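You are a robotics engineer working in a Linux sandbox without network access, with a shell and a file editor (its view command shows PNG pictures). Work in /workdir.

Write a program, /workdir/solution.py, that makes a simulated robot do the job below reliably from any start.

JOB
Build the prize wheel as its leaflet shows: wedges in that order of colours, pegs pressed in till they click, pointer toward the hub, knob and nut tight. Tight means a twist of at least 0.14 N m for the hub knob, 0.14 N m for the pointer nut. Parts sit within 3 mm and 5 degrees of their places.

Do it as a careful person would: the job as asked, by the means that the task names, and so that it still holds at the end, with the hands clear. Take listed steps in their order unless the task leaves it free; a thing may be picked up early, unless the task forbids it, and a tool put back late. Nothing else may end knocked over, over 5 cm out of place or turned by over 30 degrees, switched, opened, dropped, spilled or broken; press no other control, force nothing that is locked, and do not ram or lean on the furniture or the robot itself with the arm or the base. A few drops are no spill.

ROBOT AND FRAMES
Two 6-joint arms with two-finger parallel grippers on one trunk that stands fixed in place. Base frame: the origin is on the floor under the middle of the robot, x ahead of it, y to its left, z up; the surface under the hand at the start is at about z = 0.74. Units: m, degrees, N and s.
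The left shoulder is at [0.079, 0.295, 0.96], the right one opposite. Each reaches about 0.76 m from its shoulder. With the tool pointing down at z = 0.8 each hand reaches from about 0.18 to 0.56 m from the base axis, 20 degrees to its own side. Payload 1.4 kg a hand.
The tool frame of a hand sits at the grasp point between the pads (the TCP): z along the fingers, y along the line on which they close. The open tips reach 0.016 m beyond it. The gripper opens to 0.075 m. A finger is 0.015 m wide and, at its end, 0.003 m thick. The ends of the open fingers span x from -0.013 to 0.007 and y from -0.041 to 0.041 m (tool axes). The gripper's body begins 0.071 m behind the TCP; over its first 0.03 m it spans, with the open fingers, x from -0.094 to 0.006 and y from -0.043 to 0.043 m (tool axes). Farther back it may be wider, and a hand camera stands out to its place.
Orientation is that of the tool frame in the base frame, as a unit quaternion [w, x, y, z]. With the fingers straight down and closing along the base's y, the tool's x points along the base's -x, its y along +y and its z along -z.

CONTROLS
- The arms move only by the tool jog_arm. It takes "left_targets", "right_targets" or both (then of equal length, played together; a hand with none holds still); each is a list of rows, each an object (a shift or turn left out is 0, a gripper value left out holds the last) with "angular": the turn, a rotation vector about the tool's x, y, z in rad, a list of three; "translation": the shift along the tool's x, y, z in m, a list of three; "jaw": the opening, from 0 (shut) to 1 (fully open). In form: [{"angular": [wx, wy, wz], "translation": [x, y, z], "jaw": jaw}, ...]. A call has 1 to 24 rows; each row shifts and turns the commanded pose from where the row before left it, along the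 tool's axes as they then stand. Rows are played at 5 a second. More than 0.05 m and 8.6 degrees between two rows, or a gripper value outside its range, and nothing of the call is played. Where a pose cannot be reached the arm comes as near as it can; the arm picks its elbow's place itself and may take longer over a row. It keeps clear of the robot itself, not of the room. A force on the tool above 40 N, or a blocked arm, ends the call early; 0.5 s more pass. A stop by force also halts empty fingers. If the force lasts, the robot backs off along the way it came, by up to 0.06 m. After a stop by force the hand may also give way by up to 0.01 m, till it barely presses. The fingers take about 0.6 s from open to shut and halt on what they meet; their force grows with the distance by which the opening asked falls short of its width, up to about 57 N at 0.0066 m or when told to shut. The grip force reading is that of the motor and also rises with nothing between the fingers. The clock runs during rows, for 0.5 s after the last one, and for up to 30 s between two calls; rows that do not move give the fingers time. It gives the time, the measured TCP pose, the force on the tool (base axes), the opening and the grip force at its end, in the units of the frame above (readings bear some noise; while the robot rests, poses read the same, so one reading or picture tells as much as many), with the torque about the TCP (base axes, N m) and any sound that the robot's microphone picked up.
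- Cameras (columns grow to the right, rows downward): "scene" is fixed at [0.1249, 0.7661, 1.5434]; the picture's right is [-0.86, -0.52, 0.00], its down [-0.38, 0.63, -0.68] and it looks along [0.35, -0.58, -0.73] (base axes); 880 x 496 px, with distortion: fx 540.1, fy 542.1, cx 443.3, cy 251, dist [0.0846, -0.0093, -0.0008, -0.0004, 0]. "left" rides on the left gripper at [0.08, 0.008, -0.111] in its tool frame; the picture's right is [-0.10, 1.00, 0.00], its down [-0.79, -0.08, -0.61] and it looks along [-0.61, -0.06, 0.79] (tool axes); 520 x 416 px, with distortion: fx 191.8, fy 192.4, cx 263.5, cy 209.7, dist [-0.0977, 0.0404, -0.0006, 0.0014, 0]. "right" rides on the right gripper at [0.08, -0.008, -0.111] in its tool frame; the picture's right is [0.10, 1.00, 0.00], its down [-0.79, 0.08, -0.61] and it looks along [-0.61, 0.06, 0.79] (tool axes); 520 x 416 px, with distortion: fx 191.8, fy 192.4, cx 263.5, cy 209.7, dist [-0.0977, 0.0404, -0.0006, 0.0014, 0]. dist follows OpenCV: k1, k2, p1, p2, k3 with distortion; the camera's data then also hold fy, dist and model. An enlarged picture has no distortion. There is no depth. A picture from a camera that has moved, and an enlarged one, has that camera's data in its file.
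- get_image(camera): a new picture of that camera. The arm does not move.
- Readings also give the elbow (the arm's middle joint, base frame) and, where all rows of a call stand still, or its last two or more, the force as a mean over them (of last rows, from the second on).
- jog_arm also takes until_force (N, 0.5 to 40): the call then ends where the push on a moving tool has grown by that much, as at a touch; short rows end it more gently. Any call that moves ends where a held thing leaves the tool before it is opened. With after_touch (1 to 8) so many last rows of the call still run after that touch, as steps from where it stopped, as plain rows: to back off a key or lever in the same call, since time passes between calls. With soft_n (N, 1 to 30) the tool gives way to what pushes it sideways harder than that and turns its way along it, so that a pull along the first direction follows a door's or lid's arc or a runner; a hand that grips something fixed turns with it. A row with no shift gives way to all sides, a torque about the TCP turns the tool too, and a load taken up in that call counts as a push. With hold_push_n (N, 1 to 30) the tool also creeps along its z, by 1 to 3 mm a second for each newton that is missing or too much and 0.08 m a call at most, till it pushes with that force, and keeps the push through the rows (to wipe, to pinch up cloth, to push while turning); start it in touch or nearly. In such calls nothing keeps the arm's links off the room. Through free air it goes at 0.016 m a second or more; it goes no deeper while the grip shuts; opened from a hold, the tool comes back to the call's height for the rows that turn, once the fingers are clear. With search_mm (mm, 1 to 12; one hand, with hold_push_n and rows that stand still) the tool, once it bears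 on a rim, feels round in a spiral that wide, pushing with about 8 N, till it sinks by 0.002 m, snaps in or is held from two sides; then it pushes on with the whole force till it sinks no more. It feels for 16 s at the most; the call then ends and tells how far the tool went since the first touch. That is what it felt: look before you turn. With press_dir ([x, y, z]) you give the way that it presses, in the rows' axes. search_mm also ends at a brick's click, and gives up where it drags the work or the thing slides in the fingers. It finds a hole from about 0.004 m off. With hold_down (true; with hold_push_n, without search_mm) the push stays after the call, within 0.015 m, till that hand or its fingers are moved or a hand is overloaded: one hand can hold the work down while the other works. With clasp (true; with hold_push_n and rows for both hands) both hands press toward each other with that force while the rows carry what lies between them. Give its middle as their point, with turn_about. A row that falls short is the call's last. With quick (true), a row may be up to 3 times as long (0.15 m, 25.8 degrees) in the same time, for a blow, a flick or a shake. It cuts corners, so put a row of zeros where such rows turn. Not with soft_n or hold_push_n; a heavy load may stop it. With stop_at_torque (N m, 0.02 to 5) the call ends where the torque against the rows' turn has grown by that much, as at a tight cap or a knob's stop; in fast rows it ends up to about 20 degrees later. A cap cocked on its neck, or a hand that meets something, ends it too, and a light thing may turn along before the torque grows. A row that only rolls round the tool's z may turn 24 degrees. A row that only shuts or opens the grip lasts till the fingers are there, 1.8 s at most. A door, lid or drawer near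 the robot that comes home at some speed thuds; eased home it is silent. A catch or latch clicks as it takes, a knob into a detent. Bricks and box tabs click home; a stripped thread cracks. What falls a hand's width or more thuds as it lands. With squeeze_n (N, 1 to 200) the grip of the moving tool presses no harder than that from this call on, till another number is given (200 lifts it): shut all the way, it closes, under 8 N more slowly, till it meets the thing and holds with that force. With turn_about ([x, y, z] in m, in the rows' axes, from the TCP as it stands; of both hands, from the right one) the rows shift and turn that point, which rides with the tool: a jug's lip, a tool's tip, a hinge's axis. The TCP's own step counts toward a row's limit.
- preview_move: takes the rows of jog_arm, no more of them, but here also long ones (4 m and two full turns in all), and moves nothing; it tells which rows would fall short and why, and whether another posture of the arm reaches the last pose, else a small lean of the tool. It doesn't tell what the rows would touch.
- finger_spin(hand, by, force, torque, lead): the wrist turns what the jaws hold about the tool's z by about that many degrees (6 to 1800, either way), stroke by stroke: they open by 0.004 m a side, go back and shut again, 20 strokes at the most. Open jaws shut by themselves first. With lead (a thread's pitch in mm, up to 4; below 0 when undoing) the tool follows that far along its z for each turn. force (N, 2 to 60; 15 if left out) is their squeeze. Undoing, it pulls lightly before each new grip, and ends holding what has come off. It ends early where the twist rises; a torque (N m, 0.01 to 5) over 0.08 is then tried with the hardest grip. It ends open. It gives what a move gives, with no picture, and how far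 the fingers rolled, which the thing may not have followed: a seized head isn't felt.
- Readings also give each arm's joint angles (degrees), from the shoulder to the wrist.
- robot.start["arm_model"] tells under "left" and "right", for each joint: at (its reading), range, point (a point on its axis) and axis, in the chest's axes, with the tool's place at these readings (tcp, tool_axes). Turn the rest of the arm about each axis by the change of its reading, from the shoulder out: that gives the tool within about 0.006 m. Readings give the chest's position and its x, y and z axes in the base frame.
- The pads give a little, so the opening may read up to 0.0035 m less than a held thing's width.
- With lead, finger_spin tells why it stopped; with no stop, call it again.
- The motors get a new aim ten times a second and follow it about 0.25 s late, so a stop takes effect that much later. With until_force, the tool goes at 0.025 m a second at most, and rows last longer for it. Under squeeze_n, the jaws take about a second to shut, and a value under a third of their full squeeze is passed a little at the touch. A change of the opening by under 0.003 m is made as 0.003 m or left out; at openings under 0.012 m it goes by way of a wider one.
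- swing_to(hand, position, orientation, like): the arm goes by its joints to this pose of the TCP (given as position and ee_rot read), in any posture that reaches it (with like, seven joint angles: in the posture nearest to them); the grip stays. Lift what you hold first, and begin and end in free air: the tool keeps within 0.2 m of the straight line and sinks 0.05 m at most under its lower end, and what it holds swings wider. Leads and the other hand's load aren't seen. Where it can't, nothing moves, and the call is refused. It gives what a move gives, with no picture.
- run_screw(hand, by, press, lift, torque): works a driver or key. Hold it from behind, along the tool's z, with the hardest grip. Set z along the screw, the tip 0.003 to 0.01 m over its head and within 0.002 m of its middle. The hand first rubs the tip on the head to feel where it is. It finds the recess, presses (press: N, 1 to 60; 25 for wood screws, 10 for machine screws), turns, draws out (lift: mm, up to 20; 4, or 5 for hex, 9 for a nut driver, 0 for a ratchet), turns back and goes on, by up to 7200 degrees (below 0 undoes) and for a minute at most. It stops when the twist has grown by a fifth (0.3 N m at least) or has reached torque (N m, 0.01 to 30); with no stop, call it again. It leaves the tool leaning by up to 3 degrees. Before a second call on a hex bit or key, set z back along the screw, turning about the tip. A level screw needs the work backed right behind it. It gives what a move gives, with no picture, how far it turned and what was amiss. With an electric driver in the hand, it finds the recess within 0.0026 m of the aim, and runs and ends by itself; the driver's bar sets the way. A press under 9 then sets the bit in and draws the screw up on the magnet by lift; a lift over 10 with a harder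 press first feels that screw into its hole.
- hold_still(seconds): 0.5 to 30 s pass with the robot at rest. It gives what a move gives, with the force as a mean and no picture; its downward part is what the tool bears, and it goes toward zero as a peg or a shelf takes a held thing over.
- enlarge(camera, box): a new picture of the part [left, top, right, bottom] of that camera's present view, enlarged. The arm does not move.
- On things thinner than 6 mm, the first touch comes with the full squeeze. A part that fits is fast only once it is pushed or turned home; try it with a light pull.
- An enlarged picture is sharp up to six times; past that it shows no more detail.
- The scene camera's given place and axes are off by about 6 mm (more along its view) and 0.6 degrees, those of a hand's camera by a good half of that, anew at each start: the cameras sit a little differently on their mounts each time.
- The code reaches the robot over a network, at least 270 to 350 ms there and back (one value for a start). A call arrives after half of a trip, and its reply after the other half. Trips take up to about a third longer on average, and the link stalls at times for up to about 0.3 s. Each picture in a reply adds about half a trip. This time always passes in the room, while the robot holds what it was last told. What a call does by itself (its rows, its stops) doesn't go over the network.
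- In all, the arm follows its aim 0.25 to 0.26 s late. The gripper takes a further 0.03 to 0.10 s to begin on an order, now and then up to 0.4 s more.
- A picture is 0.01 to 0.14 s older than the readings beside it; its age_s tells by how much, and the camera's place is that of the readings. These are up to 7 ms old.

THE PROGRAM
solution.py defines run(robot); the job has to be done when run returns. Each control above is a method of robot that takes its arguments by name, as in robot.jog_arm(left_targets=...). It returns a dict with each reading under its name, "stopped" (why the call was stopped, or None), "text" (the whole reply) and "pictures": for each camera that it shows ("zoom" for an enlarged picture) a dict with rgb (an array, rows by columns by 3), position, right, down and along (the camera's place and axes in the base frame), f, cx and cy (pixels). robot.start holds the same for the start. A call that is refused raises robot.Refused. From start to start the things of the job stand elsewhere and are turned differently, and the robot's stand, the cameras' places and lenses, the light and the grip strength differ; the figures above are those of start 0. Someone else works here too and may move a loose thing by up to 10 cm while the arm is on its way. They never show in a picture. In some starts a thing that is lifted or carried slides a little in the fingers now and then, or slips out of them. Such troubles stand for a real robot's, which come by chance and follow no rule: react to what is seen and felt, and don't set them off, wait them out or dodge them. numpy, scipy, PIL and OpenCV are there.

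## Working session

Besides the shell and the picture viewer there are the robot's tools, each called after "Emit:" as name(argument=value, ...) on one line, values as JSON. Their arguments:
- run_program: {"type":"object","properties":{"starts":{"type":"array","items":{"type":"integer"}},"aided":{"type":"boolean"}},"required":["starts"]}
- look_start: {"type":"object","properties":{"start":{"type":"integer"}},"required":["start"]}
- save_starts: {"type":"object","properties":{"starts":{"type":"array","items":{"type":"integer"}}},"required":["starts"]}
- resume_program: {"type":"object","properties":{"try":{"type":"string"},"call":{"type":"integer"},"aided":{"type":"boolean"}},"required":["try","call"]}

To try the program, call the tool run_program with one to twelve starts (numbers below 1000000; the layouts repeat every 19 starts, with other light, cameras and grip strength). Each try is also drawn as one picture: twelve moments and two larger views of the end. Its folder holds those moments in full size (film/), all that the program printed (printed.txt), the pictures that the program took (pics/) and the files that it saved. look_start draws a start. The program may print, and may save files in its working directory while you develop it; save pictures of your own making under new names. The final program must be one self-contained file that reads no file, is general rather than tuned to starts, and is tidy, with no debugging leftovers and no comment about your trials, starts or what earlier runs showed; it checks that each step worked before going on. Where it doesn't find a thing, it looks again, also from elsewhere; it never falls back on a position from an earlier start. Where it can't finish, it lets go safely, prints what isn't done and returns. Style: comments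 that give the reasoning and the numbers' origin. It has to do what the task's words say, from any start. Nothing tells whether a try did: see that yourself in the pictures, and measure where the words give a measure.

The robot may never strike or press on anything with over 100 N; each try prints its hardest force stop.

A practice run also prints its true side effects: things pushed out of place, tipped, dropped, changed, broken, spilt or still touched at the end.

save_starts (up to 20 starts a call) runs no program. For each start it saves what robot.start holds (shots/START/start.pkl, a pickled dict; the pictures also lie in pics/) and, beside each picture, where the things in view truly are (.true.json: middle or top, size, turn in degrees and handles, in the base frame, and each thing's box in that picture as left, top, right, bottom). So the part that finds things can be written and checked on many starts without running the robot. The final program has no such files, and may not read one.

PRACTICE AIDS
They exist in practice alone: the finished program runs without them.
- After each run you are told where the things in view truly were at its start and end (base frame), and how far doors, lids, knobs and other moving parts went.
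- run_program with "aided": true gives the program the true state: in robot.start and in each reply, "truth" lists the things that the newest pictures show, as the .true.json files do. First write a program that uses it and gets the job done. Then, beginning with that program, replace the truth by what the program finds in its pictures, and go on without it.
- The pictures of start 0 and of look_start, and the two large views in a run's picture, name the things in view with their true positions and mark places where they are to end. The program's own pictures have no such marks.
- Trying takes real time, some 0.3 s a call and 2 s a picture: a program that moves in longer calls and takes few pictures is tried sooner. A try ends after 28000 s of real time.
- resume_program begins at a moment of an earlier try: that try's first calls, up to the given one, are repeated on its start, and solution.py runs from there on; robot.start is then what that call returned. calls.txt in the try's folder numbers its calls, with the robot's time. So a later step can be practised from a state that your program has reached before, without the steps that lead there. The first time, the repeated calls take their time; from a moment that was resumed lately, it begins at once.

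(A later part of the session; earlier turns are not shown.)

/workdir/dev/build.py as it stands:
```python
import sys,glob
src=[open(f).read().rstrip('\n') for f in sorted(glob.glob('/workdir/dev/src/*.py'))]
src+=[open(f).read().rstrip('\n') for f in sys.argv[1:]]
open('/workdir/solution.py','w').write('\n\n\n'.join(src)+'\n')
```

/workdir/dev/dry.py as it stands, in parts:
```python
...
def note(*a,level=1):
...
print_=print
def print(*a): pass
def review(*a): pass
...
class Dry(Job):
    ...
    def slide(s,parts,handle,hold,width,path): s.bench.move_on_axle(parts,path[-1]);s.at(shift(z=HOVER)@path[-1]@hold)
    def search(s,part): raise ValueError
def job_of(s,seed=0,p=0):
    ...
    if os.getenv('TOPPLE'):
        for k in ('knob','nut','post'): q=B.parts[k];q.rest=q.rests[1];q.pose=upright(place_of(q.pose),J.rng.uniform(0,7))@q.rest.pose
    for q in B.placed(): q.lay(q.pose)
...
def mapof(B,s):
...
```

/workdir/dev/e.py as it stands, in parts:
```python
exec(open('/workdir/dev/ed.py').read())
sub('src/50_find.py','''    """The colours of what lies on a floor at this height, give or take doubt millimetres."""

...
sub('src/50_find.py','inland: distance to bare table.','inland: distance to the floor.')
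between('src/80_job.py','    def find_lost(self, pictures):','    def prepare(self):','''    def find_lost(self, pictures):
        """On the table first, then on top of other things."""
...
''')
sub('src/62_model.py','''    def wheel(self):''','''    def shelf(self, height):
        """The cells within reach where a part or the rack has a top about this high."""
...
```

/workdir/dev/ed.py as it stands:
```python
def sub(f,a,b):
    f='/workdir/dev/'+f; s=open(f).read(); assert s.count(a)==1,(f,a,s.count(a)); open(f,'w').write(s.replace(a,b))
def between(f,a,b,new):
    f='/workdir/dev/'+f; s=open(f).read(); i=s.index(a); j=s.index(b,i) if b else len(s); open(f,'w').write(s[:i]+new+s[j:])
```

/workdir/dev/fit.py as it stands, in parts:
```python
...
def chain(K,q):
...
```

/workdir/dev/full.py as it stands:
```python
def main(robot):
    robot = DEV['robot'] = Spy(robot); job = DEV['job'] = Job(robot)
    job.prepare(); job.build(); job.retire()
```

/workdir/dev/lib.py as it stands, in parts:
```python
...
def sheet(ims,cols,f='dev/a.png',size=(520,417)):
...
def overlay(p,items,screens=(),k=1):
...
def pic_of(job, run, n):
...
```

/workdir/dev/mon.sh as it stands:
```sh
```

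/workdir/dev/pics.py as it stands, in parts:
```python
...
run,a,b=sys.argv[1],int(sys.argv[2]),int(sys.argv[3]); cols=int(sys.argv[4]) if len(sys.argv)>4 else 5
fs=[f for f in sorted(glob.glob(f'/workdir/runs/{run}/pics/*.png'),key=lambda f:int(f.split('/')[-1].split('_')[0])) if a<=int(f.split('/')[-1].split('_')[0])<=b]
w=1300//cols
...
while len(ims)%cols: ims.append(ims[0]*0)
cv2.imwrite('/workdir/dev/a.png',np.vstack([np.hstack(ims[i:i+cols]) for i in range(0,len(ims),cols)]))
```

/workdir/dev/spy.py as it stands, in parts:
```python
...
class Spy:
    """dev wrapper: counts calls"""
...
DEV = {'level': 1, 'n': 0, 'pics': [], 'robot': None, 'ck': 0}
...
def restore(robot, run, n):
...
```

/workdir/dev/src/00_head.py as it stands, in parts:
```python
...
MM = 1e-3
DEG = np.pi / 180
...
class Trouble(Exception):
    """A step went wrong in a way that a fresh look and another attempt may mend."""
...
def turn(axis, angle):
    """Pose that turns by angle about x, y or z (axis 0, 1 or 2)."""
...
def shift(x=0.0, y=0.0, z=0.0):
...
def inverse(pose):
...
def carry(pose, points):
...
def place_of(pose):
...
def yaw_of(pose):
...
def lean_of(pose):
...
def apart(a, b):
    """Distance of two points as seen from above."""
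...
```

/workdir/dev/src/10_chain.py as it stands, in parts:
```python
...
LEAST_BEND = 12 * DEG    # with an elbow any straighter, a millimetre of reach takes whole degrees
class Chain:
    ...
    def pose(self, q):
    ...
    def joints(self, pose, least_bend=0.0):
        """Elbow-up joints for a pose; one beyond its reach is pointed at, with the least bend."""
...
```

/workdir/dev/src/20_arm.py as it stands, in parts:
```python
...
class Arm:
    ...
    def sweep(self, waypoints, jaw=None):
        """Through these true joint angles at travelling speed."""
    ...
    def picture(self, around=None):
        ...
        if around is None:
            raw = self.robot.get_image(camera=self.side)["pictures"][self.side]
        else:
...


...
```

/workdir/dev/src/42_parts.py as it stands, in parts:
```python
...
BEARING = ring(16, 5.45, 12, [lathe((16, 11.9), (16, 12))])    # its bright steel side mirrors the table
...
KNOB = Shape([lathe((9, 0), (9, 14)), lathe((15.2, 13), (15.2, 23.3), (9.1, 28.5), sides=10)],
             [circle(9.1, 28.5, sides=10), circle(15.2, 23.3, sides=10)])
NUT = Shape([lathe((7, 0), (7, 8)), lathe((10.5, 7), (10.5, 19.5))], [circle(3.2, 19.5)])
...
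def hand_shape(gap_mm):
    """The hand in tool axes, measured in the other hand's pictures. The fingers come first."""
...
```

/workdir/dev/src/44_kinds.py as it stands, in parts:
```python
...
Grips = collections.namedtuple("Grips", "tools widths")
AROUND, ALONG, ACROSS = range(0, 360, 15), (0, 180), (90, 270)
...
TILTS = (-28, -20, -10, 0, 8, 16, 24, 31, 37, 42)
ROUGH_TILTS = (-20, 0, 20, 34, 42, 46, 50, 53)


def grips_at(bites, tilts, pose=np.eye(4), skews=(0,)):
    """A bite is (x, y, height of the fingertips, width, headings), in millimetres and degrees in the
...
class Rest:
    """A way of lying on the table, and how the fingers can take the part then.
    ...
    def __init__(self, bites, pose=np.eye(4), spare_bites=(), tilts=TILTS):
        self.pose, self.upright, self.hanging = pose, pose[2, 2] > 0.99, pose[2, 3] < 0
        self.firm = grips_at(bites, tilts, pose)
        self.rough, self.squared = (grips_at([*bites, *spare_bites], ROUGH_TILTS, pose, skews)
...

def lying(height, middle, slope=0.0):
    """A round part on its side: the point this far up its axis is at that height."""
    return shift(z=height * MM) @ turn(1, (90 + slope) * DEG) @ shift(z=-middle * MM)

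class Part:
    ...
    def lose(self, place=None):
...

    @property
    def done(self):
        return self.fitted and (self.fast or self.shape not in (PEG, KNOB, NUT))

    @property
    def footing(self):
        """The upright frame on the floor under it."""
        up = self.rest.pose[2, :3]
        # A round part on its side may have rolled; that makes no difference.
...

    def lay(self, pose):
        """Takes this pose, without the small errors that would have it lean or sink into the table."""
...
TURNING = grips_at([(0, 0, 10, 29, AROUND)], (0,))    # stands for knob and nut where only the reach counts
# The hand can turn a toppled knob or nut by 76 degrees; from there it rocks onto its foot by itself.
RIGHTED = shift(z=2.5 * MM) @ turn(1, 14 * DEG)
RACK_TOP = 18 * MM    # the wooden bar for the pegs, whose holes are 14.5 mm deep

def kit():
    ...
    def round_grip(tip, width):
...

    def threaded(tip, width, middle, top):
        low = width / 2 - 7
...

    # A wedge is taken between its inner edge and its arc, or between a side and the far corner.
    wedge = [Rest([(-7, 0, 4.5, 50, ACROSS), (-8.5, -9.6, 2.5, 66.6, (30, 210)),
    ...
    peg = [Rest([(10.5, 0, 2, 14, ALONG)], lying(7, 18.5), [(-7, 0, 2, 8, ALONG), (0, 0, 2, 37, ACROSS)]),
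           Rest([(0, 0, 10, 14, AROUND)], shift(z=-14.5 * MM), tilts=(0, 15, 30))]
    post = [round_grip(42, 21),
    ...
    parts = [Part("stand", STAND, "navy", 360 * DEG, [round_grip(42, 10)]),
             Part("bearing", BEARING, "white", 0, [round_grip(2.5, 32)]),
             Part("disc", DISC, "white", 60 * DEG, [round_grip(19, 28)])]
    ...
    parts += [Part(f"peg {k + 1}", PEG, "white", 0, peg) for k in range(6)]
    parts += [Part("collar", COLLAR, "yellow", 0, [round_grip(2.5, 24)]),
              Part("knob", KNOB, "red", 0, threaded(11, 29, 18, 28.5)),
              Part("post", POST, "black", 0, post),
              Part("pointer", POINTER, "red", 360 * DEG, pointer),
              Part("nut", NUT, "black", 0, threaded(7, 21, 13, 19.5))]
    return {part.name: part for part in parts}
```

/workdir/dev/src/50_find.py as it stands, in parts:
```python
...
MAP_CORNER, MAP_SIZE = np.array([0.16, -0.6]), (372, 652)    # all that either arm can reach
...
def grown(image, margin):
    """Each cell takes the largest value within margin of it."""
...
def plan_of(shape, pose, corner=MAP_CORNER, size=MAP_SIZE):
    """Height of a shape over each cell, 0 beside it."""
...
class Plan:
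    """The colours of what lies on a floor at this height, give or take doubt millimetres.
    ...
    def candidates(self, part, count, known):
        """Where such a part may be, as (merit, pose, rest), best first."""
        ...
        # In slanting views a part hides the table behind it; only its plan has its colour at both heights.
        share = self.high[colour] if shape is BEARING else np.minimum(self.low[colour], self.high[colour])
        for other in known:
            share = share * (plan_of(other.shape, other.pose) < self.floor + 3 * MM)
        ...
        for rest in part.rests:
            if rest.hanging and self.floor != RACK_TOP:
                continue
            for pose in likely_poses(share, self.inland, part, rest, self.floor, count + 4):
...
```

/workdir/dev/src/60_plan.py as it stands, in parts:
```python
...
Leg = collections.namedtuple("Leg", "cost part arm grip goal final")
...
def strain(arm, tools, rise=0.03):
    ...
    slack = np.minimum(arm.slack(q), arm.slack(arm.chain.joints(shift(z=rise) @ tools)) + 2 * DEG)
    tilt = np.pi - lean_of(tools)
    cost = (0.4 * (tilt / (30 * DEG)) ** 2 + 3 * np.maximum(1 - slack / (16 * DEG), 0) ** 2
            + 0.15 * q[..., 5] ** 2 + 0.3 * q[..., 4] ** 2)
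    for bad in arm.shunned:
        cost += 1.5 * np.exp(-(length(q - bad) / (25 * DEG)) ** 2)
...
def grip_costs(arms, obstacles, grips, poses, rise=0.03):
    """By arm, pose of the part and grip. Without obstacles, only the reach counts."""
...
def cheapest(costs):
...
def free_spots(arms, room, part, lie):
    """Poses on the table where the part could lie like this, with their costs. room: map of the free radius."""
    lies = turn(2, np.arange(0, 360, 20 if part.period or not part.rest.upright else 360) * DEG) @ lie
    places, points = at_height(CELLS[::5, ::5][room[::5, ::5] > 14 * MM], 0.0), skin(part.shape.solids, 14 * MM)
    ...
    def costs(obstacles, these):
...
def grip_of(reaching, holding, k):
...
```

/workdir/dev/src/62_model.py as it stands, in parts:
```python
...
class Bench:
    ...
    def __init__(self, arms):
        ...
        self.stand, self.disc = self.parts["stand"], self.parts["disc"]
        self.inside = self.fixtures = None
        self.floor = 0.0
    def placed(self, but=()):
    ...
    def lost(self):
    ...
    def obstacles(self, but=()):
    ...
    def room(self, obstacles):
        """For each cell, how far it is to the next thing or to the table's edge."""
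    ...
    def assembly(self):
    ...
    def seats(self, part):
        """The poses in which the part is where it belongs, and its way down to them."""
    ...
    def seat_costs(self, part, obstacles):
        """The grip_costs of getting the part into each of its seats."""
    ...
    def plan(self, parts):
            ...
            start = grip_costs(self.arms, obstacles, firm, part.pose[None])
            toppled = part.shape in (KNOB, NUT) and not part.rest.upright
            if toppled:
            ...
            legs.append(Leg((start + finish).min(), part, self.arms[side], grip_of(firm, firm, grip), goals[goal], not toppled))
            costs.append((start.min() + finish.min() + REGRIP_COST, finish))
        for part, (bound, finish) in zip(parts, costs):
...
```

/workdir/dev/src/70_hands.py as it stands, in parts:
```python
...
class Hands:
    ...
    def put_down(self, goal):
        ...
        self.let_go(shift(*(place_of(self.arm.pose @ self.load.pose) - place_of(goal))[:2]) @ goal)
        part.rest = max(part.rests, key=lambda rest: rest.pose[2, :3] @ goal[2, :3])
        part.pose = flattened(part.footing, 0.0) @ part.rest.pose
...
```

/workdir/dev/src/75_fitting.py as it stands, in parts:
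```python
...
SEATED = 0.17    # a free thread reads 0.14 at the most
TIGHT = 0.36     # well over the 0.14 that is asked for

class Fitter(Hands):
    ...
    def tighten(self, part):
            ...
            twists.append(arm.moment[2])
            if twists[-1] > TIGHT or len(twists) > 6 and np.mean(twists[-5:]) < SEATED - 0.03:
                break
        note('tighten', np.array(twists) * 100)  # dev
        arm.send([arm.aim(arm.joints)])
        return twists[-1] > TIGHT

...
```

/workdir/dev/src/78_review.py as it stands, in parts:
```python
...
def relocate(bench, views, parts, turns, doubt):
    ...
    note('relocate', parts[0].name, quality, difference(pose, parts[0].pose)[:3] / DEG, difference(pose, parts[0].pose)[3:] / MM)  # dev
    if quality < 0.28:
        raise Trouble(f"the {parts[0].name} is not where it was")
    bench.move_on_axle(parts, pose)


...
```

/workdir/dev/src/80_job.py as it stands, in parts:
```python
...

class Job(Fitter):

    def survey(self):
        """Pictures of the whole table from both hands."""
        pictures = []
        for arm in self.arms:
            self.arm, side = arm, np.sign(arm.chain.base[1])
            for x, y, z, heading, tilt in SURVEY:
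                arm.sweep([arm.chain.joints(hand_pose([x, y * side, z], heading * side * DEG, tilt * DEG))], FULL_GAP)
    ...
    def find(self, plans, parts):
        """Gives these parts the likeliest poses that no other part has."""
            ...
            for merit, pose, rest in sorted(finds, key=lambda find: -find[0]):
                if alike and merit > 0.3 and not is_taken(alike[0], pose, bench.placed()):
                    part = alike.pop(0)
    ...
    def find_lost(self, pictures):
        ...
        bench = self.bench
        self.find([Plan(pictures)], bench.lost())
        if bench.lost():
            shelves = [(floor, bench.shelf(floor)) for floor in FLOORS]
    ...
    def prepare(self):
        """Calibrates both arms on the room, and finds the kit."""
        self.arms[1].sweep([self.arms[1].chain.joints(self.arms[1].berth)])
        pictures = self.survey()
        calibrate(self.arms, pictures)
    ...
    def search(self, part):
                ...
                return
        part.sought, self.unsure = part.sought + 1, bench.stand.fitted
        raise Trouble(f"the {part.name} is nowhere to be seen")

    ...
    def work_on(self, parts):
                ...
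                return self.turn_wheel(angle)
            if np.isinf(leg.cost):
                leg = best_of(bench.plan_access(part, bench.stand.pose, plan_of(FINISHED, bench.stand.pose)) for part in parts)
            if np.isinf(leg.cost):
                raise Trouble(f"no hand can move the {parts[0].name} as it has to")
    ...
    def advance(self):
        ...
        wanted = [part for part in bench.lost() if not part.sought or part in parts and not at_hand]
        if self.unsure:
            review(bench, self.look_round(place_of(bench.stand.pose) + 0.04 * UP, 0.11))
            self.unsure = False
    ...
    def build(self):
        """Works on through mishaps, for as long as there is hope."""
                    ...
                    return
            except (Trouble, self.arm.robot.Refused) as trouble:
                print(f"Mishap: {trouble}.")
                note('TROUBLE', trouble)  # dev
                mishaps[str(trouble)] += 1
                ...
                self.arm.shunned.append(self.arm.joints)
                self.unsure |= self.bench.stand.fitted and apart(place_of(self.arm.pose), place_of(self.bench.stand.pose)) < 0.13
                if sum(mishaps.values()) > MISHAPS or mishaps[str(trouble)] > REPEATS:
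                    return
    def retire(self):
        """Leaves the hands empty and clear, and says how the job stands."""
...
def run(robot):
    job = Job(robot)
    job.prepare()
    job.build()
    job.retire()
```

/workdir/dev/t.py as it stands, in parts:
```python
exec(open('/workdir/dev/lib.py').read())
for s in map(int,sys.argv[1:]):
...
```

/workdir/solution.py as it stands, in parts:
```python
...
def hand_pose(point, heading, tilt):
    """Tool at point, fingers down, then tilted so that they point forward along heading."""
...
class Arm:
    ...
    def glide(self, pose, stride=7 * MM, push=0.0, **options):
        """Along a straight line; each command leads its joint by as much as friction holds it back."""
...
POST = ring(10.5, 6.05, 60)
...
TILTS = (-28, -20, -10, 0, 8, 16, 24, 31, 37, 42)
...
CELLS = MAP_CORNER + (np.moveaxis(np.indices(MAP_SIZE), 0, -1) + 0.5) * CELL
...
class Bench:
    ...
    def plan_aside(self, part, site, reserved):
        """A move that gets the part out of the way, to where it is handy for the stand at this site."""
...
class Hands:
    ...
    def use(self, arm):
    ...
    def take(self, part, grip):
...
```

```bash
cd /workdir; cp -r dev/src dev/src_0830; cat > dev/e1.py <<'E'
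exec(open('/workdir/dev/ed.py').read())
# elbow margin
sub('src/60_plan.py','''    tilt = np.pi - lean_of(tools)
    cost = (0.4 * (tilt / (30 * DEG)) ** 2 + 3 * np.maximum(1 - slack / (16 * DEG), 0) ** 2
            + 0.15 * q[..., 5] ** 2 + 0.3 * q[..., 4] ** 2)
''','''    tilt, bend = np.pi - lean_of(tools), q[..., 2] - arm.chain.crook
    cost = (0.4 * (tilt / (30 * DEG)) ** 2 + 3 * np.maximum(1 - slack / (16 * DEG), 0) ** 2
            + 0.15 * q[..., 5] ** 2 + 0.3 * q[..., 4] ** 2)
    # A nearly straight elbow has no reach left to correct with, and its friction reads as a great force.
    cost += 4 * np.maximum(1 - (bend - LEAST_BEND) / (26 * DEG), 0) ** 2
''')
sub('src/60_plan.py','20 if part.period or not part.rest.upright else 360','20 if part.period or abs(lie[2, 2]) < 0.99 else 360')
# tipping over
sub('src/44_kinds.py','''ROUGH_TILTS = (-20, 0, 20, 34, 42, 46, 50, 53)
''','''ROUGH_TILTS = (-20, 0, 20, 34, 42, 46, 50, 53)
# From this tilt the hand can turn a toppled part over by so much; the rest of the way it rocks by itself.
TIPPING, TIP_OVER = (-28,), 76 * DEG
''')
sub('src/44_kinds.py','''        self.pose, self.upright, self.hanging = pose, pose[2, 2] > 0.99, pose[2, 3] < 0
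''','''        self.pose, self.upright = pose, abs(pose[2, 2]) > 0.99
        self.hanging, self.toppled = pose[2, 3] < 0, tilts is TIPPING
''')
sub('src/44_kinds.py','''    def lay(self, pose):''','''    @property
    def tipped_over(self):
        """How it lies when its first firm grip has turned it over, with it and the fingers just off the table."""
        lie, finger = turn(1, -TIP_OVER) @ self.rest.pose, hand_shape(0).solids[0]
        corners = np.vstack([self.shape.corners, carry(self.rest.firm.tools[0], finger.corners)])
        return shift(z=2.5 * MM - carry(lie, corners)[:, 2].min()) @ lie

    def lay(self, pose):''')
between('src/44_kinds.py','# The hand can turn a toppled knob','RACK_TOP =','')
between('src/44_kinds.py','    def threaded(','    # A wedge is taken','''    def on_side(width, middle, top):
        low = width / 2 - 7
        spare = [(0, 0, low, width, ALONG), (top / 2 - middle, 0, low, top, ACROSS)]
        return Rest([(0, 0, low, width, (0,))], lying(width / 2, middle), spare, TIPPING)

    def on_head(width, top):
        return Rest([(0, 0, 2.5, width, AROUND)], shift(z=top * MM) @ turn(1, np.pi), tilts=TIPPING)

''')
sub('src/44_kinds.py','''shift(z=-14.5 * MM), tilts=(0, 15, 30))]''','''shift(z=-14.5 * MM), tilts=(0, 15, 30)), on_head(14, 37)]''')
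sub('src/44_kinds.py','[round_grip(2.5, 32)]','[round_grip(2.5, 32), on_side(32, 6, 12)]')
sub('src/44_kinds.py','[round_grip(2.5, 24)]','[round_grip(2.5, 24), on_side(24, 5, 10)]')
sub('src/44_kinds.py','threaded(11, 29, 18, 28.5)','[round_grip(11, 29), on_side(29, 18, 28.5), on_head(29, 28.5)]')
sub('src/44_kinds.py','threaded(7, 21, 13, 19.5)','[round_grip(7, 21), on_side(21, 13, 19.5), on_head(21, 19.5)]')
sub('src/44_kinds.py','''def lying(height, middle, slope=0.0):
    """A round part on its side: the point this far up its axis is at that height."""
    return shift(z=height * MM) @ turn(1, (90 + slope) * DEG) @ shift(z=-middle * MM)''','''def lying(height, middle):
    """A round part on its side: the point this far up its axis is at that height."""
    return shift(z=height * MM) @ turn(1, 90 * DEG) @ shift(z=-middle * MM)''')
between('src/62_model.py','            toppled = part.shape in (KNOB, NUT)','            costs.append((start.min()','''            if part.rest.toppled:    # as it is round, its first grip stands for all
                goals, prices = free_spots(self.arms, self.room(obstacles), part, part.tipped_over)
                finish = grip_costs(self.arms, obstacles, Grips(firm.tools[:1], firm.widths[:1]), goals) + prices[:, None]
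            else:
                goals, finish = self.seats(part)[0], self.seat_costs(part, obstacles)
            side, goal, grip = cheapest(start + finish)
            goal = goals[goal] @ firm.tools[0] @ inverse(firm.tools[grip]) if part.rest.toppled else goals[goal]
            legs.append(Leg((start + finish).min(), part, self.arms[side], grip_of(firm, firm, grip), goal,
                            not part.rest.toppled))
''')
sub('src/50_find.py','''            if rest.hanging and self.floor != RACK_TOP:
''','''            if rest.hanging and self.floor != RACK_TOP or rest.toppled and part.last_seen is None:
''')
sub('src/50_find.py','''        share = self.high[colour] if shape is BEARING else np.minimum(self.low[colour], self.high[colour])
''','''        share = self.high[colour] if shape is BEARING else np.minimum(self.low[colour], self.high[colour])
''')
# the bare stand may have been moved or turned
sub('src/78_review.py','''    if quality < 0.28:
        raise Trouble''','''    if quality < 0.28:
        if len(bench.assembly()) == 1:
            bench.stand.lose()
        raise Trouble''')
sub('src/62_model.py','self.inside = self.fixtures = None','self.inside, self.fixtures = None, np.zeros(MAP_SIZE, np.float32)')
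sub('src/80_job.py','merit > 0.3 and','merit > 0.4 and')
sub('src/80_job.py','''        self.find([Plan(pictures)], bench.lost())
        if bench.lost():''','''        overlooked = [part for part in bench.lost() if part.last_seen is None]
        self.find([Plan(pictures)], bench.lost())
        for part in set(overlooked) - set(bench.lost()):    # till now it was taken for a fixture
            bench.fixtures[grown(plan_of(part.shape, part.pose), 10 * MM) > 0] = 0
        if bench.lost():''')
sub('src/80_job.py','''        part.sought, self.unsure = part.sought + 1, bench.stand.fitted
''','''        part.sought, self.unsure = part.sought + 1, bench.stand.fitted    # it may have dropped into its seat
''')
sub('src/80_job.py','''            if np.isinf(leg.cost):
                raise Trouble(f"no hand''','''            if np.isinf(leg.cost):
                parts[0].lose()    # it may be something else that lies there
                raise Trouble(f"no hand''')
sub('src/80_job.py','''        if self.unsure:
            review(''','''        if bench.inside is None:
            self.prepare()
        elif self.unsure and bench.stand.pose is not None:
            review(''')
sub('src/80_job.py','''                self.unsure |= self.bench.stand.fitted and apart(place_of(self.arm.pose), place_of(self.bench.stand.pose)) < 0.13
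''','''                stand = self.bench.stand.pose
                self.unsure |= stand is not None and apart(place_of(self.arm.pose), place_of(stand)) < 0.13
''')
sub('src/80_job.py','''            except (Trouble, self.arm.robot.Refused) as trouble:
                print(f"Mishap: {trouble}.")
                note''','''            except self.setbacks as trouble:
                print(f"Mishap: {trouble}.")
                if not isinstance(trouble, Trouble): note(__import__('traceback').format_exc()[-900:])  # dev
                note''')
sub('src/80_job.py','''            except (Trouble, self.arm.robot.Refused) as trouble:''','''            except self.setbacks as trouble:''')
sub('src/80_job.py','''class Job(Fitter):

''','''class Job(Fitter):

    @property
    def setbacks(self):
        """What is worth another attempt. A ValueError comes from a fit or plan that had nothing to go by."""
        return Trouble, self.arm.robot.Refused, ValueError

''')
sub('src/80_job.py','''    job.prepare()
    job.build()
    job.retire()''','''    try:
        job.build()
    finally:
        job.retire()''')
sub('src/80_job.py','''        self.arms[1].sweep([self.arms[1].chain.joints(self.arms[1].berth)])
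''','''        self.arms[1].sweep([self.arms[1].chain.joints(self.arms[1].berth)])
''')
# tightening
sub('src/75_fitting.py','''TIGHT = 0.36     # well over the 0.14 that is asked for''','''TIGHT = 0.30     # well over the 0.14 that is asked for''')
sub('src/75_fitting.py','''            if twists[-1] > TIGHT or len(twists) > 6 and np.mean(twists[-5:]) < SEATED - 0.03:
                break''','''            twist = np.median(twists[-5:])    # single readings are off by up to 0.2 N m
            if len(twists) > 6 and not SEATED - 0.03 < twist < TIGHT:
                break''')
sub('src/75_fitting.py','return twists[-1] > TIGHT','return twist >= TIGHT')
E
python3 dev/e1.py; sed -i 's/job.prepare(); job.build(); job.retire()/job.build(); job.retire()/' dev/full.py
sed -i "s/    def search(s,part): raise ValueError/    def search(s,part): raise KeyError/; s/for k in ('knob','nut','post'): q=B.parts\[k\];q.rest=q.rests\[1\];/for k in ('knob','nut','post','collar','bearing','peg 1'): q=B.parts[k];q.rest=q.rests[J.rng.integers(1,len(q.rests)) if k[0:3]!='peg' else 2];/; s/q.pose=upright(place_of(q.pose),J/q.pose=upright(at_height(place_of(q.pose),0.),J/" dev/dry.py
export OMP_NUM_THREADS=1; nproc; time (python3 dev/dry.py 0 0 0 1 2 3 4 5 6 7 8 9 > dev/d1.txt & python3 dev/dry.py 0 0 10 11 12 13 14 15 16 17 18 > dev/d2.txt; wait); cat dev/d1.txt dev/d2.txt | cut -c1-330
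```

```text
1
0 OK t39 [41. 13.] 34 collarL> postL> blueL> p1R> bearingL discL blueL yellowR> yellowR greenR> greenR purpleR> purpleL turn-29 orangeR redR>(10)/46 redL p1R p3L p4L> p4L p6L>(8) p6L p2L>(8) p2L p5L>(13)w37 p5L turn-150 collarL knobL postL pointerL nutR> nutL
1 OK t35 [41. -8.] 27 nutR> postL> p6L> p1R> p5L> bearingR discL greenR yellowR redR blueR purpleR orangeR p6L p1R p5L p2L p4L p3L>(10) p3L(5) turn-150 collarR knobR> knobR postR pointerR nutR
2 OK t24 [41. -4.] 31 postR> purpleL> orangeR> bearingL discL blueR orangeR yellowR redR purpleL> purpleL greenR> greenR p2L p4L p1R(5) p5L>(8) p5L p3L>(8)sw8 p3L p6L>(16)/50sw8 p6R turn104 collarR knobL> knobR postR pointerL> pointerR nutL>(9)/46 nutR
3 OK t30 [39. -4.] 27 purpleR> p3R> p6L>(8)sw8 p5L>(8) bearingL>(9)/46 bearingL discL yellowR orangeR purpleR greenR blueR redR p5L p6L p3R p1L p4L> p4L p2L> p2L turn164 collarL knobR postR pointerL nutR
4 OK t32 [40.  5.] 30 knobL> nutR> postL> bearingL> p2L> bearingL discL yellowR blueR greenR orangeR purpleR redR> redR p2L p1L p6L> p6L p5L> p5L p4L>(9)s p4L p3L>(10)sw8 p3L turn-165 collarL knobL postL pointerL nutR
5 OK t39 [ 46. -10.] 31 collarR> knobR> bearingL> p4R>(8) p3R>(10)sw8 bearingL discL orangeR yellowR redR greenR blueR> blueR purpleR>(8) purpleR p4R p1L p3R p5L p6L>(8) p6L p2L>(10) p2L(5) turn-45 collarR knobR postL> postR pointerL> pointerR nutR
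6 OK t31 [37. -7.] 32 collarL> knobR> bearingL> orangeL> p2L> bearingL discL purpleR blueR greenR yellowR> yellowR orangeL> orangeL redR> redR p1L p6L p2L p5L p4L> p4L p3R>(8)sw8 p3L turn90 collarL knobR postL pointerL> pointerR nutL> nutR
7 OK t23 [42. -4.] 25 postR> nutR> p6R> bearingR discL blueR yellowR redR greenR purpleR orangeR p6R p1R p4L p3L p5R>(8)w37 p5R p2L>(10)w37 p2L turn-135 collarR knobR postR pointerL nutR
8 OK t30 [ 46. -12.] 33 collarR> bearingR> orangeR> pointerR> p1R> bearingR discL blueR purpleR orangeR> orangeR turn-29 yellowR greenR> greenR redR>(13)/46 redR p6R p3L p1R p5L p4L> p4L p2L>(8)w37 p2L turn89 collarR knobR>(15)/53 knobR postL> postR pointerR nutR
9 OK t30 [ 45. -12.] 34 collarR> postR> knobR> p5R> orangeR>(7) p4L>(7) bearingR>(12)/50 bearingR discL purpleR blueR yellowR orangeL> orangeL redR> redR turn-29 greenR> greenR p5R p4L p2L p1L> p1L p3L(5) p6R>(15)/50w37 p6R turn-90 collarR knobR postR pointerL> pointerR nutR
10 OK t26 [42.  2.] 28 nutR> bearingL> collarR> orangeL> p6L> bearingL discL purpleR blueR redR orangeL greenR> greenR yellowR> yellowL p3L p4L p6L p1L(4) p2L(5) p5L>(9)sw8 p5L turn-90 collarR knobR(4) postL pointerL nutR
11 OK t39 [36. -7.] 32 collarL> bearingL> nutR> orangeL> p4L> p5R> bearingL discL blueR redR purpleR> purpleR orangeL> orangeL yellowR> yellowR turn-29 greenR p6L p4L p1L p5R p2L> p2L p3L>(12)/46w37 p3L(4) turn-75 collarR knobR postR pointerL nutR
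12 OK t27 [37. -6.] 27 collarL> orangeR> p5R> p6R> bearingR discL purpleR orangeR redR yellowR greenR blueR> blueR p6R p1L p5R p4R(4) p3L> p3L p2L>(11) p2R(4) turn59 collarL knobR postL pointerL nutR
13 OK t23 [36.  2.] 27 orangeR> collarL> knobR> nutR> bearingL discL purpleR blueR orangeR redR greenR turn29 yellowR p5L p4L p6L p3L(4) p2L> p2L p1L>(8) p1L turn30 collarL knobR postL pointerL nutR
14 OK t31 [41. 13.] 32 collarL> postL> nutL> knobL> bearingL> p6L> bearingL discL greenR blueR yellowR orangeR> orangeL purpleR> purpleL redR> redL p6L p3L p1L p2L> p2L p5L> p5R(5) p4L>(9) p4R turn-165 collarL knobL postL pointerL nutL
15 OK t25 [37. -9.] 29 knobR> collarL> orangeR> p5R> bearingL discL yellowR blueR purpleR redR greenR> greenR orangeR p5R p1L p3L(4) p6L> p6L p2L> p2L p4R>(7) p4R turn-149 collarL knobR postR pointerL nutR> nutR
16 OK t21 [41.  5.] 30 bearingL> nutR> knobR> pointerL> bearingL discL yellowR greenR purpleR blueR orangeR> orangeL redR>(7) redR p3L p1L p6L(4) p5L> p5L p4L> p4L p2L> p2L turn29 collarR knobL> knobL postR pointerL nutR
17 OK t49 [41. -6.] 35 postL> collarR> purpleR> bearingL> nutR> knobL> p3L> p5R> p4L>(8) bearingL discL orangeR yellowR greenR blueR> blueR redR> redR purpleR> purpleR p3L p4L p5R p2L p6L> p6L p1L> p1L turn-45 collarR knobL> knobR postR pointerR nutR
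18 OK t28 [45. -8.] 33 nutR> collarL> knobR> orangeL> p3L> purpleR>(8) bearingL discL yellowR purpleR orangeL> orangeL blueR> blueR greenR> greenR postR> redR> redR p3L p2L p4L p1L p5L(4) p6L> p6L turn45 collarL knobR postR pointerL> pointerR nutR
real	5m13.836s
user	9m14.978s
sys	0m19.499s
```

```bash
cd /workdir; export OMP_NUM_THREADS=1; (TOPPLE=1 python3 dev/dry.py 0 0 1 3 7 10 13 > dev/d1.txt &) ; cat > dev/t1.py <<'E'
exec(open('/workdir/dev/lib.py').read())
import os; os.chdir('/tmp')
job=restore(R,'046_start32',595); B=job.bench
P=[pic_of(job,'046_start32',n) for n in (683,687,690)]
pl=Plan(P); part=B.parts['peg 3']
for m,pose,rest in pl.candidates(part,1,B.placed()): print(m,place_of(pose)/MM,part.rests.index(rest))
E
python3 dev/t1.py; grep -n "DROP collar" -A12 runs/046_start31/log.txt | grep -v "~" | cut -c1-200; grep CHECKPOINT runs/046_start31/log.txt | tail -12 | tr '\n' ' '; ls runs/046_start31/pics | grep png | sort -n | tail -150 | head -60 | tr '\n' ' '; grep -n "enlarge" runs/046_start31/calls.txt | awk '$1+0>772' | head -4
```

```text
0.6949278441565137 [622.864 330.718  36.56 ] 2
0.2768538144455119 [647.114 312.551   7.193] 0
0.22249489509465434 [649.385 344.067   7.603] 0
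0.16175350182249934 [600.5 331.    7. ] 0
0.11537059827019731 [619.788 300.781   7.   ] 0
1129:#774 DROP collar row 6 [389.3 -34.9 131.8]
1130-#775 TROUBLE dev drop 775
1132-#778 CHECKPOINT
1139-#787 relocate disc 0.60 [0.1 -0.0 -0.2] [0.2 1.0 -0.5]
1140-#787 relocate stand 0.54 [-0.3 -0.2 0.0] [0.7 -0.3 -0.1]
1141-#787 inspect red wedge 0.84 0.70 [-0.1 -0.1 -0.0] [-1.0 0.6 0.5]
#742 CHECKPOINT #762 CHECKPOINT #778 CHECKPOINT #787 CHECKPOINT #905 CHECKPOINT #914 CHECKPOINT #1024 CHECKPOINT #1033 CHECKPOINT #1147 CHECKPOINT #1156 CHECKPOINT #1271 CHECKPOINT #1280 CHECKPOINT 953_zoom.png 956_zoom.png 959_zoom.png 962_zoom.png 965_zoom.png 968_zoom.png 974_zoom.png 978_zoom.png 981_zoom.png 984_zoom.png 987_zoom.png 990_zoom.png 995_zoom.png 998_zoom.png 1001_zoom.png 1006_zoom.png 1009_zoom.png 1012_zoom.png 1015_zoom.png 1018_zoom.png 1022_zoom.png 1025_zoom.png 1028_zoom.png 1031_zoom.png 1036_zoom.png 1039_zoom.png 1042_zoom.png 1045_zoom.png 1048_zoom.png 1051_zoom.png 1056_zoom.png 1059_zoom.png 1062_zoom.png 1065_zoom.png 1069_zoom.png 1072_zoom.png 1075_zoom.png 1078_zoom.png 1081_zoom.png 1084_zoom.png 1087_zoom.png 1090_zoom.png 1096_zoom.png 1099_zoom.png 1102_zoom.png 1105_zoom.png 1108_zoom.png 1111_zoom.png 1116_zoom.png 1120_zoom.png 1123_zoom.png 1128_zoom.png 1131_zoom.png 1134_zoom.png 1139_zoom.png 1142_zoom.png 1145_zoom.png 1148_zoom.png 1151_zoom.png 1154_zoom.png 781:781 1865.7 s enlarge
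784:784 1873.5 s enlarge
787:787 1880.3 s enlarge
790:790 1893.6 s enlarge
```

```bash
cd /workdir; export OMP_NUM_THREADS=1; cat > dev/t1.py <<'E'
exec(open('/workdir/dev/lib.py').read())
import os; os.chdir('/tmp')
run='046_start31'
job=restore(R,run,787); B=job.bench
ns=sorted(int(f.split('/')[-1].split('_')[0]) for f in glob.glob(f'/workdir/runs/{run}/pics/*.png'))
calls=[int(l.split()[0]) for l in open(f'/workdir/runs/{run}/calls.txt') if 'enlarge' in l or 'get_image' in l]
ns=sorted(set(ns)-{0}); print(len(ns),len(calls))
m=dict(zip(calls,ns)); cs=[c for c in calls if 787<c<=905]
part=B.parts['collar']; ims=[]
for i in range(0,len(cs),3):
    P=[pic_of(job,run,m[c]) for c in cs[i:i+3]]
    f=Plan(P).candidates(part,1,B.placed())
    print(cs[i],[(round(mm,2),(place_of(pose)/MM).round().tolist(),part.rests.index(rest)) for mm,pose,rest in f[:3]])
    if f and len(ims)<6: ims+=[overlay(p,[(part.shape,f[0][1])]) for p in P]
if ims: sheet(ims,3,'/workdir/dev/a.png',(433,347))
E
python3 dev/t1.py; cat dev/d1.txt | cut -c1-400
```

```text
340 340
790 [(np.float64(0.26), [360.0, 112.0, 11.0], 1), (np.float64(0.24), [361.0, 105.0, 9.0], 1), (np.float64(0.15), [373.0, 117.0, 0.0], 0)]
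801 [(np.float64(0.12), [451.0, -41.0, 12.0], 1), (np.float64(0.11), [448.0, -62.0, 11.0], 1), (np.float64(0.1), [464.0, -76.0, 13.0], 1)]
812 [(np.float64(0.5), [394.0, 112.0, 9.0], 1), (np.float64(0.22), [397.0, 114.0, 5.0], 0), (np.float64(0.09), [406.0, 102.0, 12.0], 1)]
823 []
834 [(np.float64(0.24), [755.0, 244.0, 6.0], 1), (np.float64(0.2), [754.0, 244.0, 10.0], 1), (np.float64(0.19), [763.0, 246.0, -4.0], 0)]
845 []
856 []
867 []
878 [(np.float64(0.26), [755.0, 243.0, 9.0], 1), (np.float64(0.24), [755.0, 241.0, 10.0], 1), (np.float64(0.18), [762.0, 242.0, -0.0], 0)]
887 []
896 []
```

View /workdir/dev/a.png

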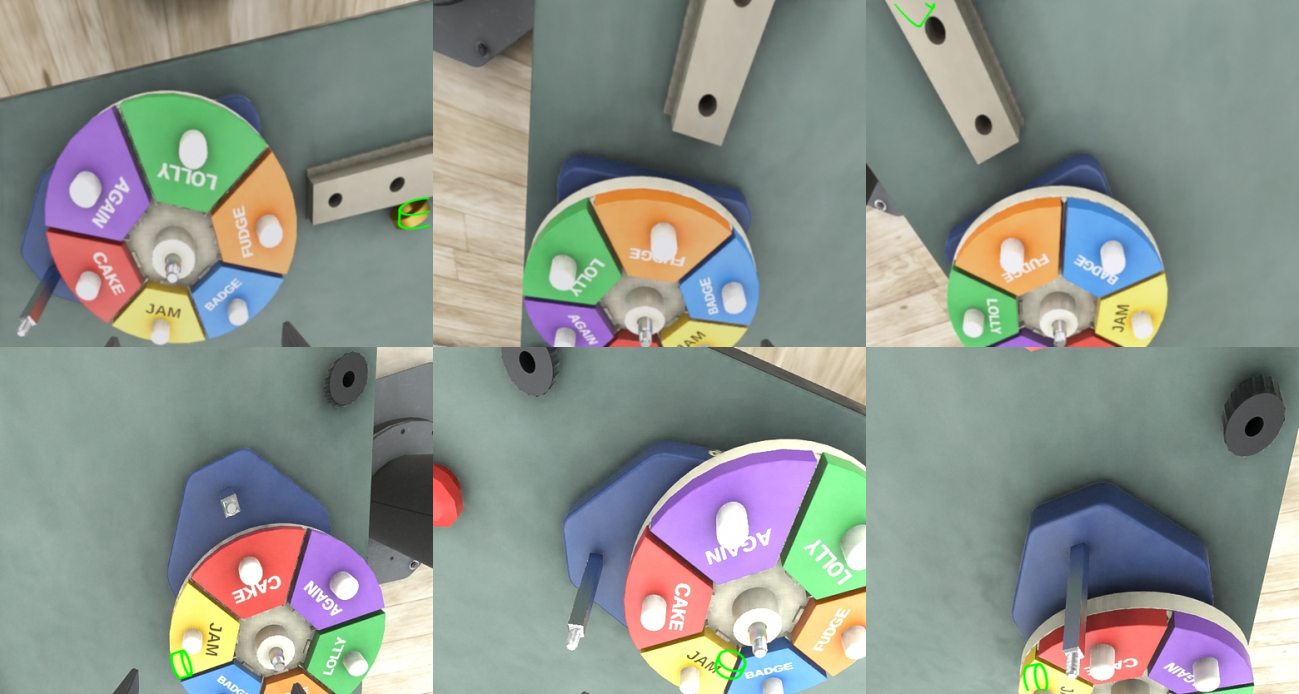

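```bash
cd /workdir; grep -h "collar(" runs/046_start31/log.txt | grep -o "collar([^)]*)" | tail -4; sleep 100; cat dev/d1.txt | cut -c1-400
```

```text
collar(425,102,8 y0 t2)
collar(426,102,6 y0 t2)
collar(426,102,5 y0 t0)
collar(393,125,12 y0 t90)
1 OK t39 [ 36. -10.] 38 p6L> postL> p5R> knobL>(8) collarR>(9) p1R>(19) nutL>(19) bearingL>(8) bearingL> bearingL discL greenR redR purpleR orangeR yellowR blueR p1R> p2L p6L p5R p4L p1R p3L turn-149 collarL> collarR knobL> knobL> knobR postL> postR pointerR nutL> nutL> nutL> nutL> nutR
3 FAIL t26 [39. -4.] 23 purpleR> p3R> p6L>(8)sw8 p5L>(8) bearingL>(11)/50 bearingL> bearingL discL purpleR blueR orangeR redR greenR yellowR> yellowR p6L p5L p3R p4L> p4L p2L> p2L 
  !! no hand can move the peg 1 as it has to
7 OK t35 [35. -4.] 44 postL> p6R> p5L> bearingR> nutL>(17) bearingR> bearingR discL blueR yellowR redR purpleR orangeR turn29 greenR p5L p4L p6R p1L> p1L> p1L> p1L> p1L> p1L> p1L> p3L p1L> p1L p2L>(11)w37 p2L turn-149 collarR>(8)s collarR> collarR knobR> knobR> knobR postR pointerL nutL> nutL> nutL> nutL> nutR
```

```bash
cd /workdir; export OMP_NUM_THREADS=1; cat dev/d1.txt | tail -2 | cut -c1-400; cat > dev/t2.py <<'E'
__name__='x'
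exec(open('/workdir/dev/dry.py').read())
os.environ['TOPPLE']='1'
_n=note
def note(*a,level=1):
    if a[0]=='PLAN' and (a[1] in ('peg 1','nut')):
        q=J.bench.parts[a[1]]; print_(a[1:],'rest',q.rests.index(q.rest),(place_of(q.pose)/MM).round(),round(yaw_of(q.footing)/DEG))
    if a[0]=='TROUBLE': print_(a)
MISHAPS=0
for s in (7,3):
    J=job_of(s); J.build()
    if s==3: print_(J.bench.parts['peg 1'].last_seen); cv2.imwrite('dev/a.png',mapof(J.bench,s))
E
python3 dev/t2.py | cut -c1-200 | sed 's/np.float64//g'
```

```text
  !! no hand can move the peg 1 as it has to
7 OK t35 [35. -4.] 44 postL> p6R> p5L> bearingR> nutL>(17) bearingR> bearingR discL blueR yellowR redR purpleR orangeR turn29 greenR p5L p4L p6R p1L> p1L> p1L> p1L> p1L> p1L> p1L> p3L p1L> p1L p2L>(11)w37 p2L turn-149 collarR>(8)s collarR> collarR knobR> knobR> knobR postR pointerL nutL> nutL> nutL> nutL> nutR
('nut', 'left', 'cost', (16.617127876401323), 'final', False, 'tilt', (27.99999999999999), 'width', (21.0), 'span', (21.0)) rest 2 [429.  20.  20.] -49
('peg 1', 'left', 'cost', (3.77024727764461), 'final', False, 'tilt', (27.99999999999999), 'width', (14.0), 'span', (14.0)) rest 2 [307. 181.  37.] 2
('peg 1', 'left', 'cost', (1.592498061101089), 'final', False, 'tilt', (27.99999999999999), 'width', (14.0), 'span', (14.0)) rest 2 [441. 221.  37.] -116
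('peg 1', 'left', 'cost', (3.5450640220280003), 'final', False, 'tilt', (27.99999999999999), 'width', (14.0), 'span', (14.0)) rest 2 [441. 221.  37.] 161
('peg 1', 'left', 'cost', (1.5884188181509735), 'final', False, 'tilt', (27.99999999999999), 'width', (14.0), 'span', (14.0)) rest 2 [440. 222.  37.] -117
('peg 1', 'left', 'cost', (3.5431432783919483), 'final', False, 'tilt', (27.99999999999999), 'width', (14.0), 'span', (14.0)) rest 2 [442. 221.  37.] 160
('peg 1', 'left', 'cost', (3.525628084346967), 'final', False, 'tilt', (27.99999999999999), 'width', (14.0), 'span', (14.0)) rest 2 [441. 223.  37.] 76
('peg 1', 'left', 'cost', (1.5872020496679093), 'final', False, 'tilt', (27.99999999999999), 'width', (14.0), 'span', (14.0)) rest 2 [440. 221.  37.] 93
('peg 1', 'left', 'cost', (4.91805457142163), 'final', False, 'tilt', (0.0), 'width', (14.0), 'span', (14.0)) rest 0 [406. 233.   7.] -18
('peg 1', 'left', 'cost', (2.1346685003628414), 'final', True, 'tilt', (27.99999999999999), 'width', (14.0), 'span', (14.0)) rest 0 [346. 329.   7.] 37
('nut', 'left', 'cost', (1.4805882903043688), 'final', False, 'tilt', (27.99999999999999), 'width', (21.0), 'span', (21.0)) rest 2 [421. 328.  20.] 0
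('nut', 'left', 'cost', (6.503751922050528), 'final', False, 'tilt', (0.0), 'width', (21.0), 'span', (21.0)) rest 1 [399. 333.  10.] -2
('nut', 'left', 'cost', (1.5134243912804384), 'final', False, 'tilt', (27.99999999999999), 'width', (21.0), 'span', (21.0)) rest 1 [349. 327.  10.] 19
('nut', 'left', 'cost', (3.4661629034061656), 'final', False, 'tilt', (0.0), 'width', (21.0), 'span', (21.0)) rest 0 [398. 342.   0.] 0
('nut', 'right', 'cost', (0.4752605034898807), 'final', True, 'tilt', (0.0), 'width', (21.0), 'span', (21.0)) rest 0 [411.  70.   0.] 0
('TROUBLE', Trouble('no hand can move the peg 1 as it has to'))
[0.327 0.26  0.037]
```

```bash
cd /workdir; export OMP_NUM_THREADS=1; python3 - <<'E'
exec(open('/workdir/dev/ed.py').read())
sub('src/70_hands.py','part.rest = max(part.rests, key=lambda rest: rest.pose[2, :3] @ goal[2, :3])','part.rest = min(part.rests, key=lambda rest: abs(rest.pose[2, 2] - goal[2, 2]))')
sub('dry.py','part.rest = max(part.rests, key=lambda rest: rest.pose[2, :3] @ goal[2, :3])','part.rest = min(part.rests, key=lambda rest: abs(rest.pose[2, 2] - goal[2, 2]))')
E
(TOPPLE=1 python3 dev/dry.py 0 0 7 10 13 > dev/d1.txt &) ; cat dev/stock.py | head -30; timeout 560 python3 dev/stock.py 0 1 2 3 4 5 6 7 8 9 2>&1 | cut -c1-250; cat dev/d1.txt | cut -c1-400
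```

```text
exec(open('dev/dry.py').read().split("if __name__")[0])
for s in map(int,sys.argv[1:]):
    r,arms,P=survey_of(s);job=Job.__new__(Job);job.arms=arms;B=job.bench=Bench(arms);t=time.time();job.take_stock(P)
    old=load(f'dev/found/{s}.pkl')[1];old={k:(v[0] if isinstance(v,tuple) else v) for k,v in old.items()}
    odd=[(p.name,p.pose is not None and (place_of(p.pose)/MM).round()) for p in B.parts.values() if p.pose is None or min(length(place_of(p.pose)-place_of(T)) for T in old.values() if T is not None)>.004]
    print_(s,'t%.0f'%(time.time()-t),odd,flush=True)
    for a in arms: a.robot=None;a.reply=None
    save(f'dev/found/{s}.pkl',(arms,{k:(p.pose,p.rests.index(p.rest)) for k,p in B.parts.items()},B.inside,B.fixtures));cv2.imwrite(f'dev/map{s}.png',mapof(B,s))
0 t14 []
1 t16 []
2 t16 []
3 t17 []
4 t16 []
5 t16 []
6 t15 []
7 t15 []
8 t16 []
9 t16 []
7 OK t27 [35. -4.] 37 postL> p6R> p5L> bearingR> nutL>(17) bearingR> bearingR discL blueR yellowR redR purpleR orangeR turn29 greenR p5L p4L p6R p1L> p3L p1L(5) p2L>(10)w37 p2L turn-149 collarR>(8)s collarR> collarR knobR> knobR> knobR postR pointerL nutL> nutL> nutL> nutL> nutR
10 OK t30 [42.  2.] 42 orangeR> p6L> bearingL>(8) collarR>(9) nutL>(17) bearingL> bearingL discL purpleR blueR redR orangeR> orangeR greenR> greenR yellowR> yellowL p4L p1L> p6L p2L(5) p1L> p1L p3L>(8)w37 p3L p5L>(9)sw8 p5L turn-90 collarR> collarR knobR> knobR> knobR> knobR(4) postL> postL(5) pointerL nutL> nutL> nutL> nutL> nutR
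13 FAIL t21 [36.  2.] 22 orangeR> collarL>(8) knobR>(18) nutL>(19) bearingL>(8) bearingL> bearingL discL purpleR blueR orangeR redR greenR turn29 yellowR p5L p4L p6L p3L(4) p2L> p2L 
  !! no hand can move the peg 1 as it has to
```

```bash
cd /workdir; export OMP_NUM_THREADS=1; (python3 dev/stock.py 10 11 12 14 15 16 17 18 > dev/d2.txt 2>&1 &) ; cat > dev/t2.py <<'E'
__name__='x'
exec(open('/workdir/dev/dry.py').read())
os.environ['TOPPLE']='1'
MISHAPS=0
J=job_of(13); B=J.bench; q=B.parts['peg 1']; T=q.pose; J.build(); q.pose=T
print_(place_of(T)); ob=B.obstacles([q])
print_(grip_costs(J.arms,None,q.rest.firm,T[None]).round(1)); print_(grip_costs(J.arms,ob,q.rest.firm,T[None]).round(1))
print_(grip_costs(J.arms,ob,q.rest.rough,T[None]).min()); cv2.imwrite('dev/a.png',mapof(J.bench,13))
E
python3 dev/t2.py; sleep 100; cat dev/d2.txt
```

```text
[0.32  0.144 0.037]
[[[0.6 0.5 0.4 0.4 0.4 0.4 0.4 0.4 0.4 0.4 0.5 0.6 0.7 0.8 1.2 inf inf inf inf inf inf 1.3 0.8 0.7]]

 [[inf inf inf inf 0.9 1.  inf inf inf inf inf inf inf inf inf inf inf inf 1.3 0.9 inf inf inf inf]]]
[[[inf inf inf inf inf inf inf inf inf inf inf inf inf inf inf inf inf inf inf inf inf inf inf inf]]

 [[inf inf inf inf inf inf inf inf inf inf inf inf inf inf inf inf inf inf inf inf inf inf inf inf]]]
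inf
10 t17 []
11 t18 []
12 t15 []
14 t15 []
15 t14 []
16 t13 []
17 t14 []
18 t13 []
```

```bash
cd /workdir; cat > dev/drop2.py <<'E'
START = int(os.getcwd().split('start')[-1].split('/')[0]) if 'start' in os.getcwd() else 0
RNG = np.random.default_rng(START); DEV['count'] = collections.Counter()
_advance = Job.advance
def topple(job, part):
    bench = job.bench; firm = part.rest.firm; DEV['count'][part.name] += 1
    tilt = (np.pi - lean_of(firm.tools)) * np.sign(np.cross(firm.tools[:, :3, 1], firm.tools[:, :3, 2])[:, 2] + 1e-9)
    signed = np.array([t for _ in range(len(firm.tools) // len(TILTS)) for t in TILTS])
    costs = grip_costs(job.arms, bench.obstacles([part]), firm, part.pose[None])[:, 0] + 0.1 * (signed + 28)
    side, k = cheapest(costs)
    if np.isinf(costs.min()): return job.carry_out(bench.plan_aside(part, bench.stand.pose, 0.0))
    job.use(job.arms[side]); job.take(part, grip_of(firm, firm, k)); arm = job.arm
    room = bench.room(bench.obstacles()); d = apart(CELLS, arm.chain.base)
    score = np.minimum(room, 0.09) - 0.5 * np.abs(d - 0.47) + 0.002 * RNG.random(MAP_SIZE) - (np.abs(CELLS[..., 1] - 0.1) > 0.35)
    spot = CELLS[np.unravel_index(score.argmax(), MAP_SIZE)]; heading = np.arctan2(*(spot - arm.chain.base[:2])[::-1]) + RNG.uniform(-1, 1)
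    job.travel(hand_pose(np.r_[spot, RNG.uniform(0.035, 0.06) + 0.03 * (part.shape is POST)], heading, RNG.uniform(50, 62) * DEG))
    note('TOPPLE', part.name, signed[k], place_of(arm.pose) / MM)
    arm.grip(0.06); arm.glide(shift(z=HOVER) @ arm.pose); arm.grip(0.0)
    raise Trouble('dev drop %d' % DEV['robot'].n)
def advance(self):
    bench = self.bench
    if not bench.stand.fitted or self.unsure or any(not p.sought for p in bench.lost()): return _advance(self)
    if time.time() - T0 > 2300: return False
    names = ['knob', 'nut', 'collar', 'bearing', 'post']; names = names[START % 5:] + names[:START % 5]
    parts = [p for p in map(bench.parts.get, names) if p.pose is not None and not p.fitted]
    down = [p for p in parts if p.rest is not p.rests[0]]
    if down: self.work_on(down[:1])
    elif parts: topple(self, min(parts, key=lambda p: DEV['count'][p.name]))
    return bool(parts)
def main(robot):
    global MISHAPS, MOVES
    robot = DEV['robot'] = Spy(robot); job = DEV['job'] = Job(robot)
    if START >= 100: Job.advance = advance; MISHAPS = 999; MOVES = 400
    job.build(); job.retire()
E
python3 dev/build.py dev/spy.py dev/drop2.py; python3 -c "import ast;ast.parse(open('/workdir/solution.py').read())"; python3 -m pyflakes solution.py 2>&1 | head; pgrep -f mon.sh; python3 -c "print([(s,s%19) for s in (19,35,36,37,39,41,115,116,117,118,119)])"
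```

```text
python3.13: No module named pyflakes
7605
[(19, 0), (35, 16), (36, 17), (37, 18), (39, 1), (41, 3), (115, 1), (116, 2), (117, 3), (118, 4), (119, 5)]
```

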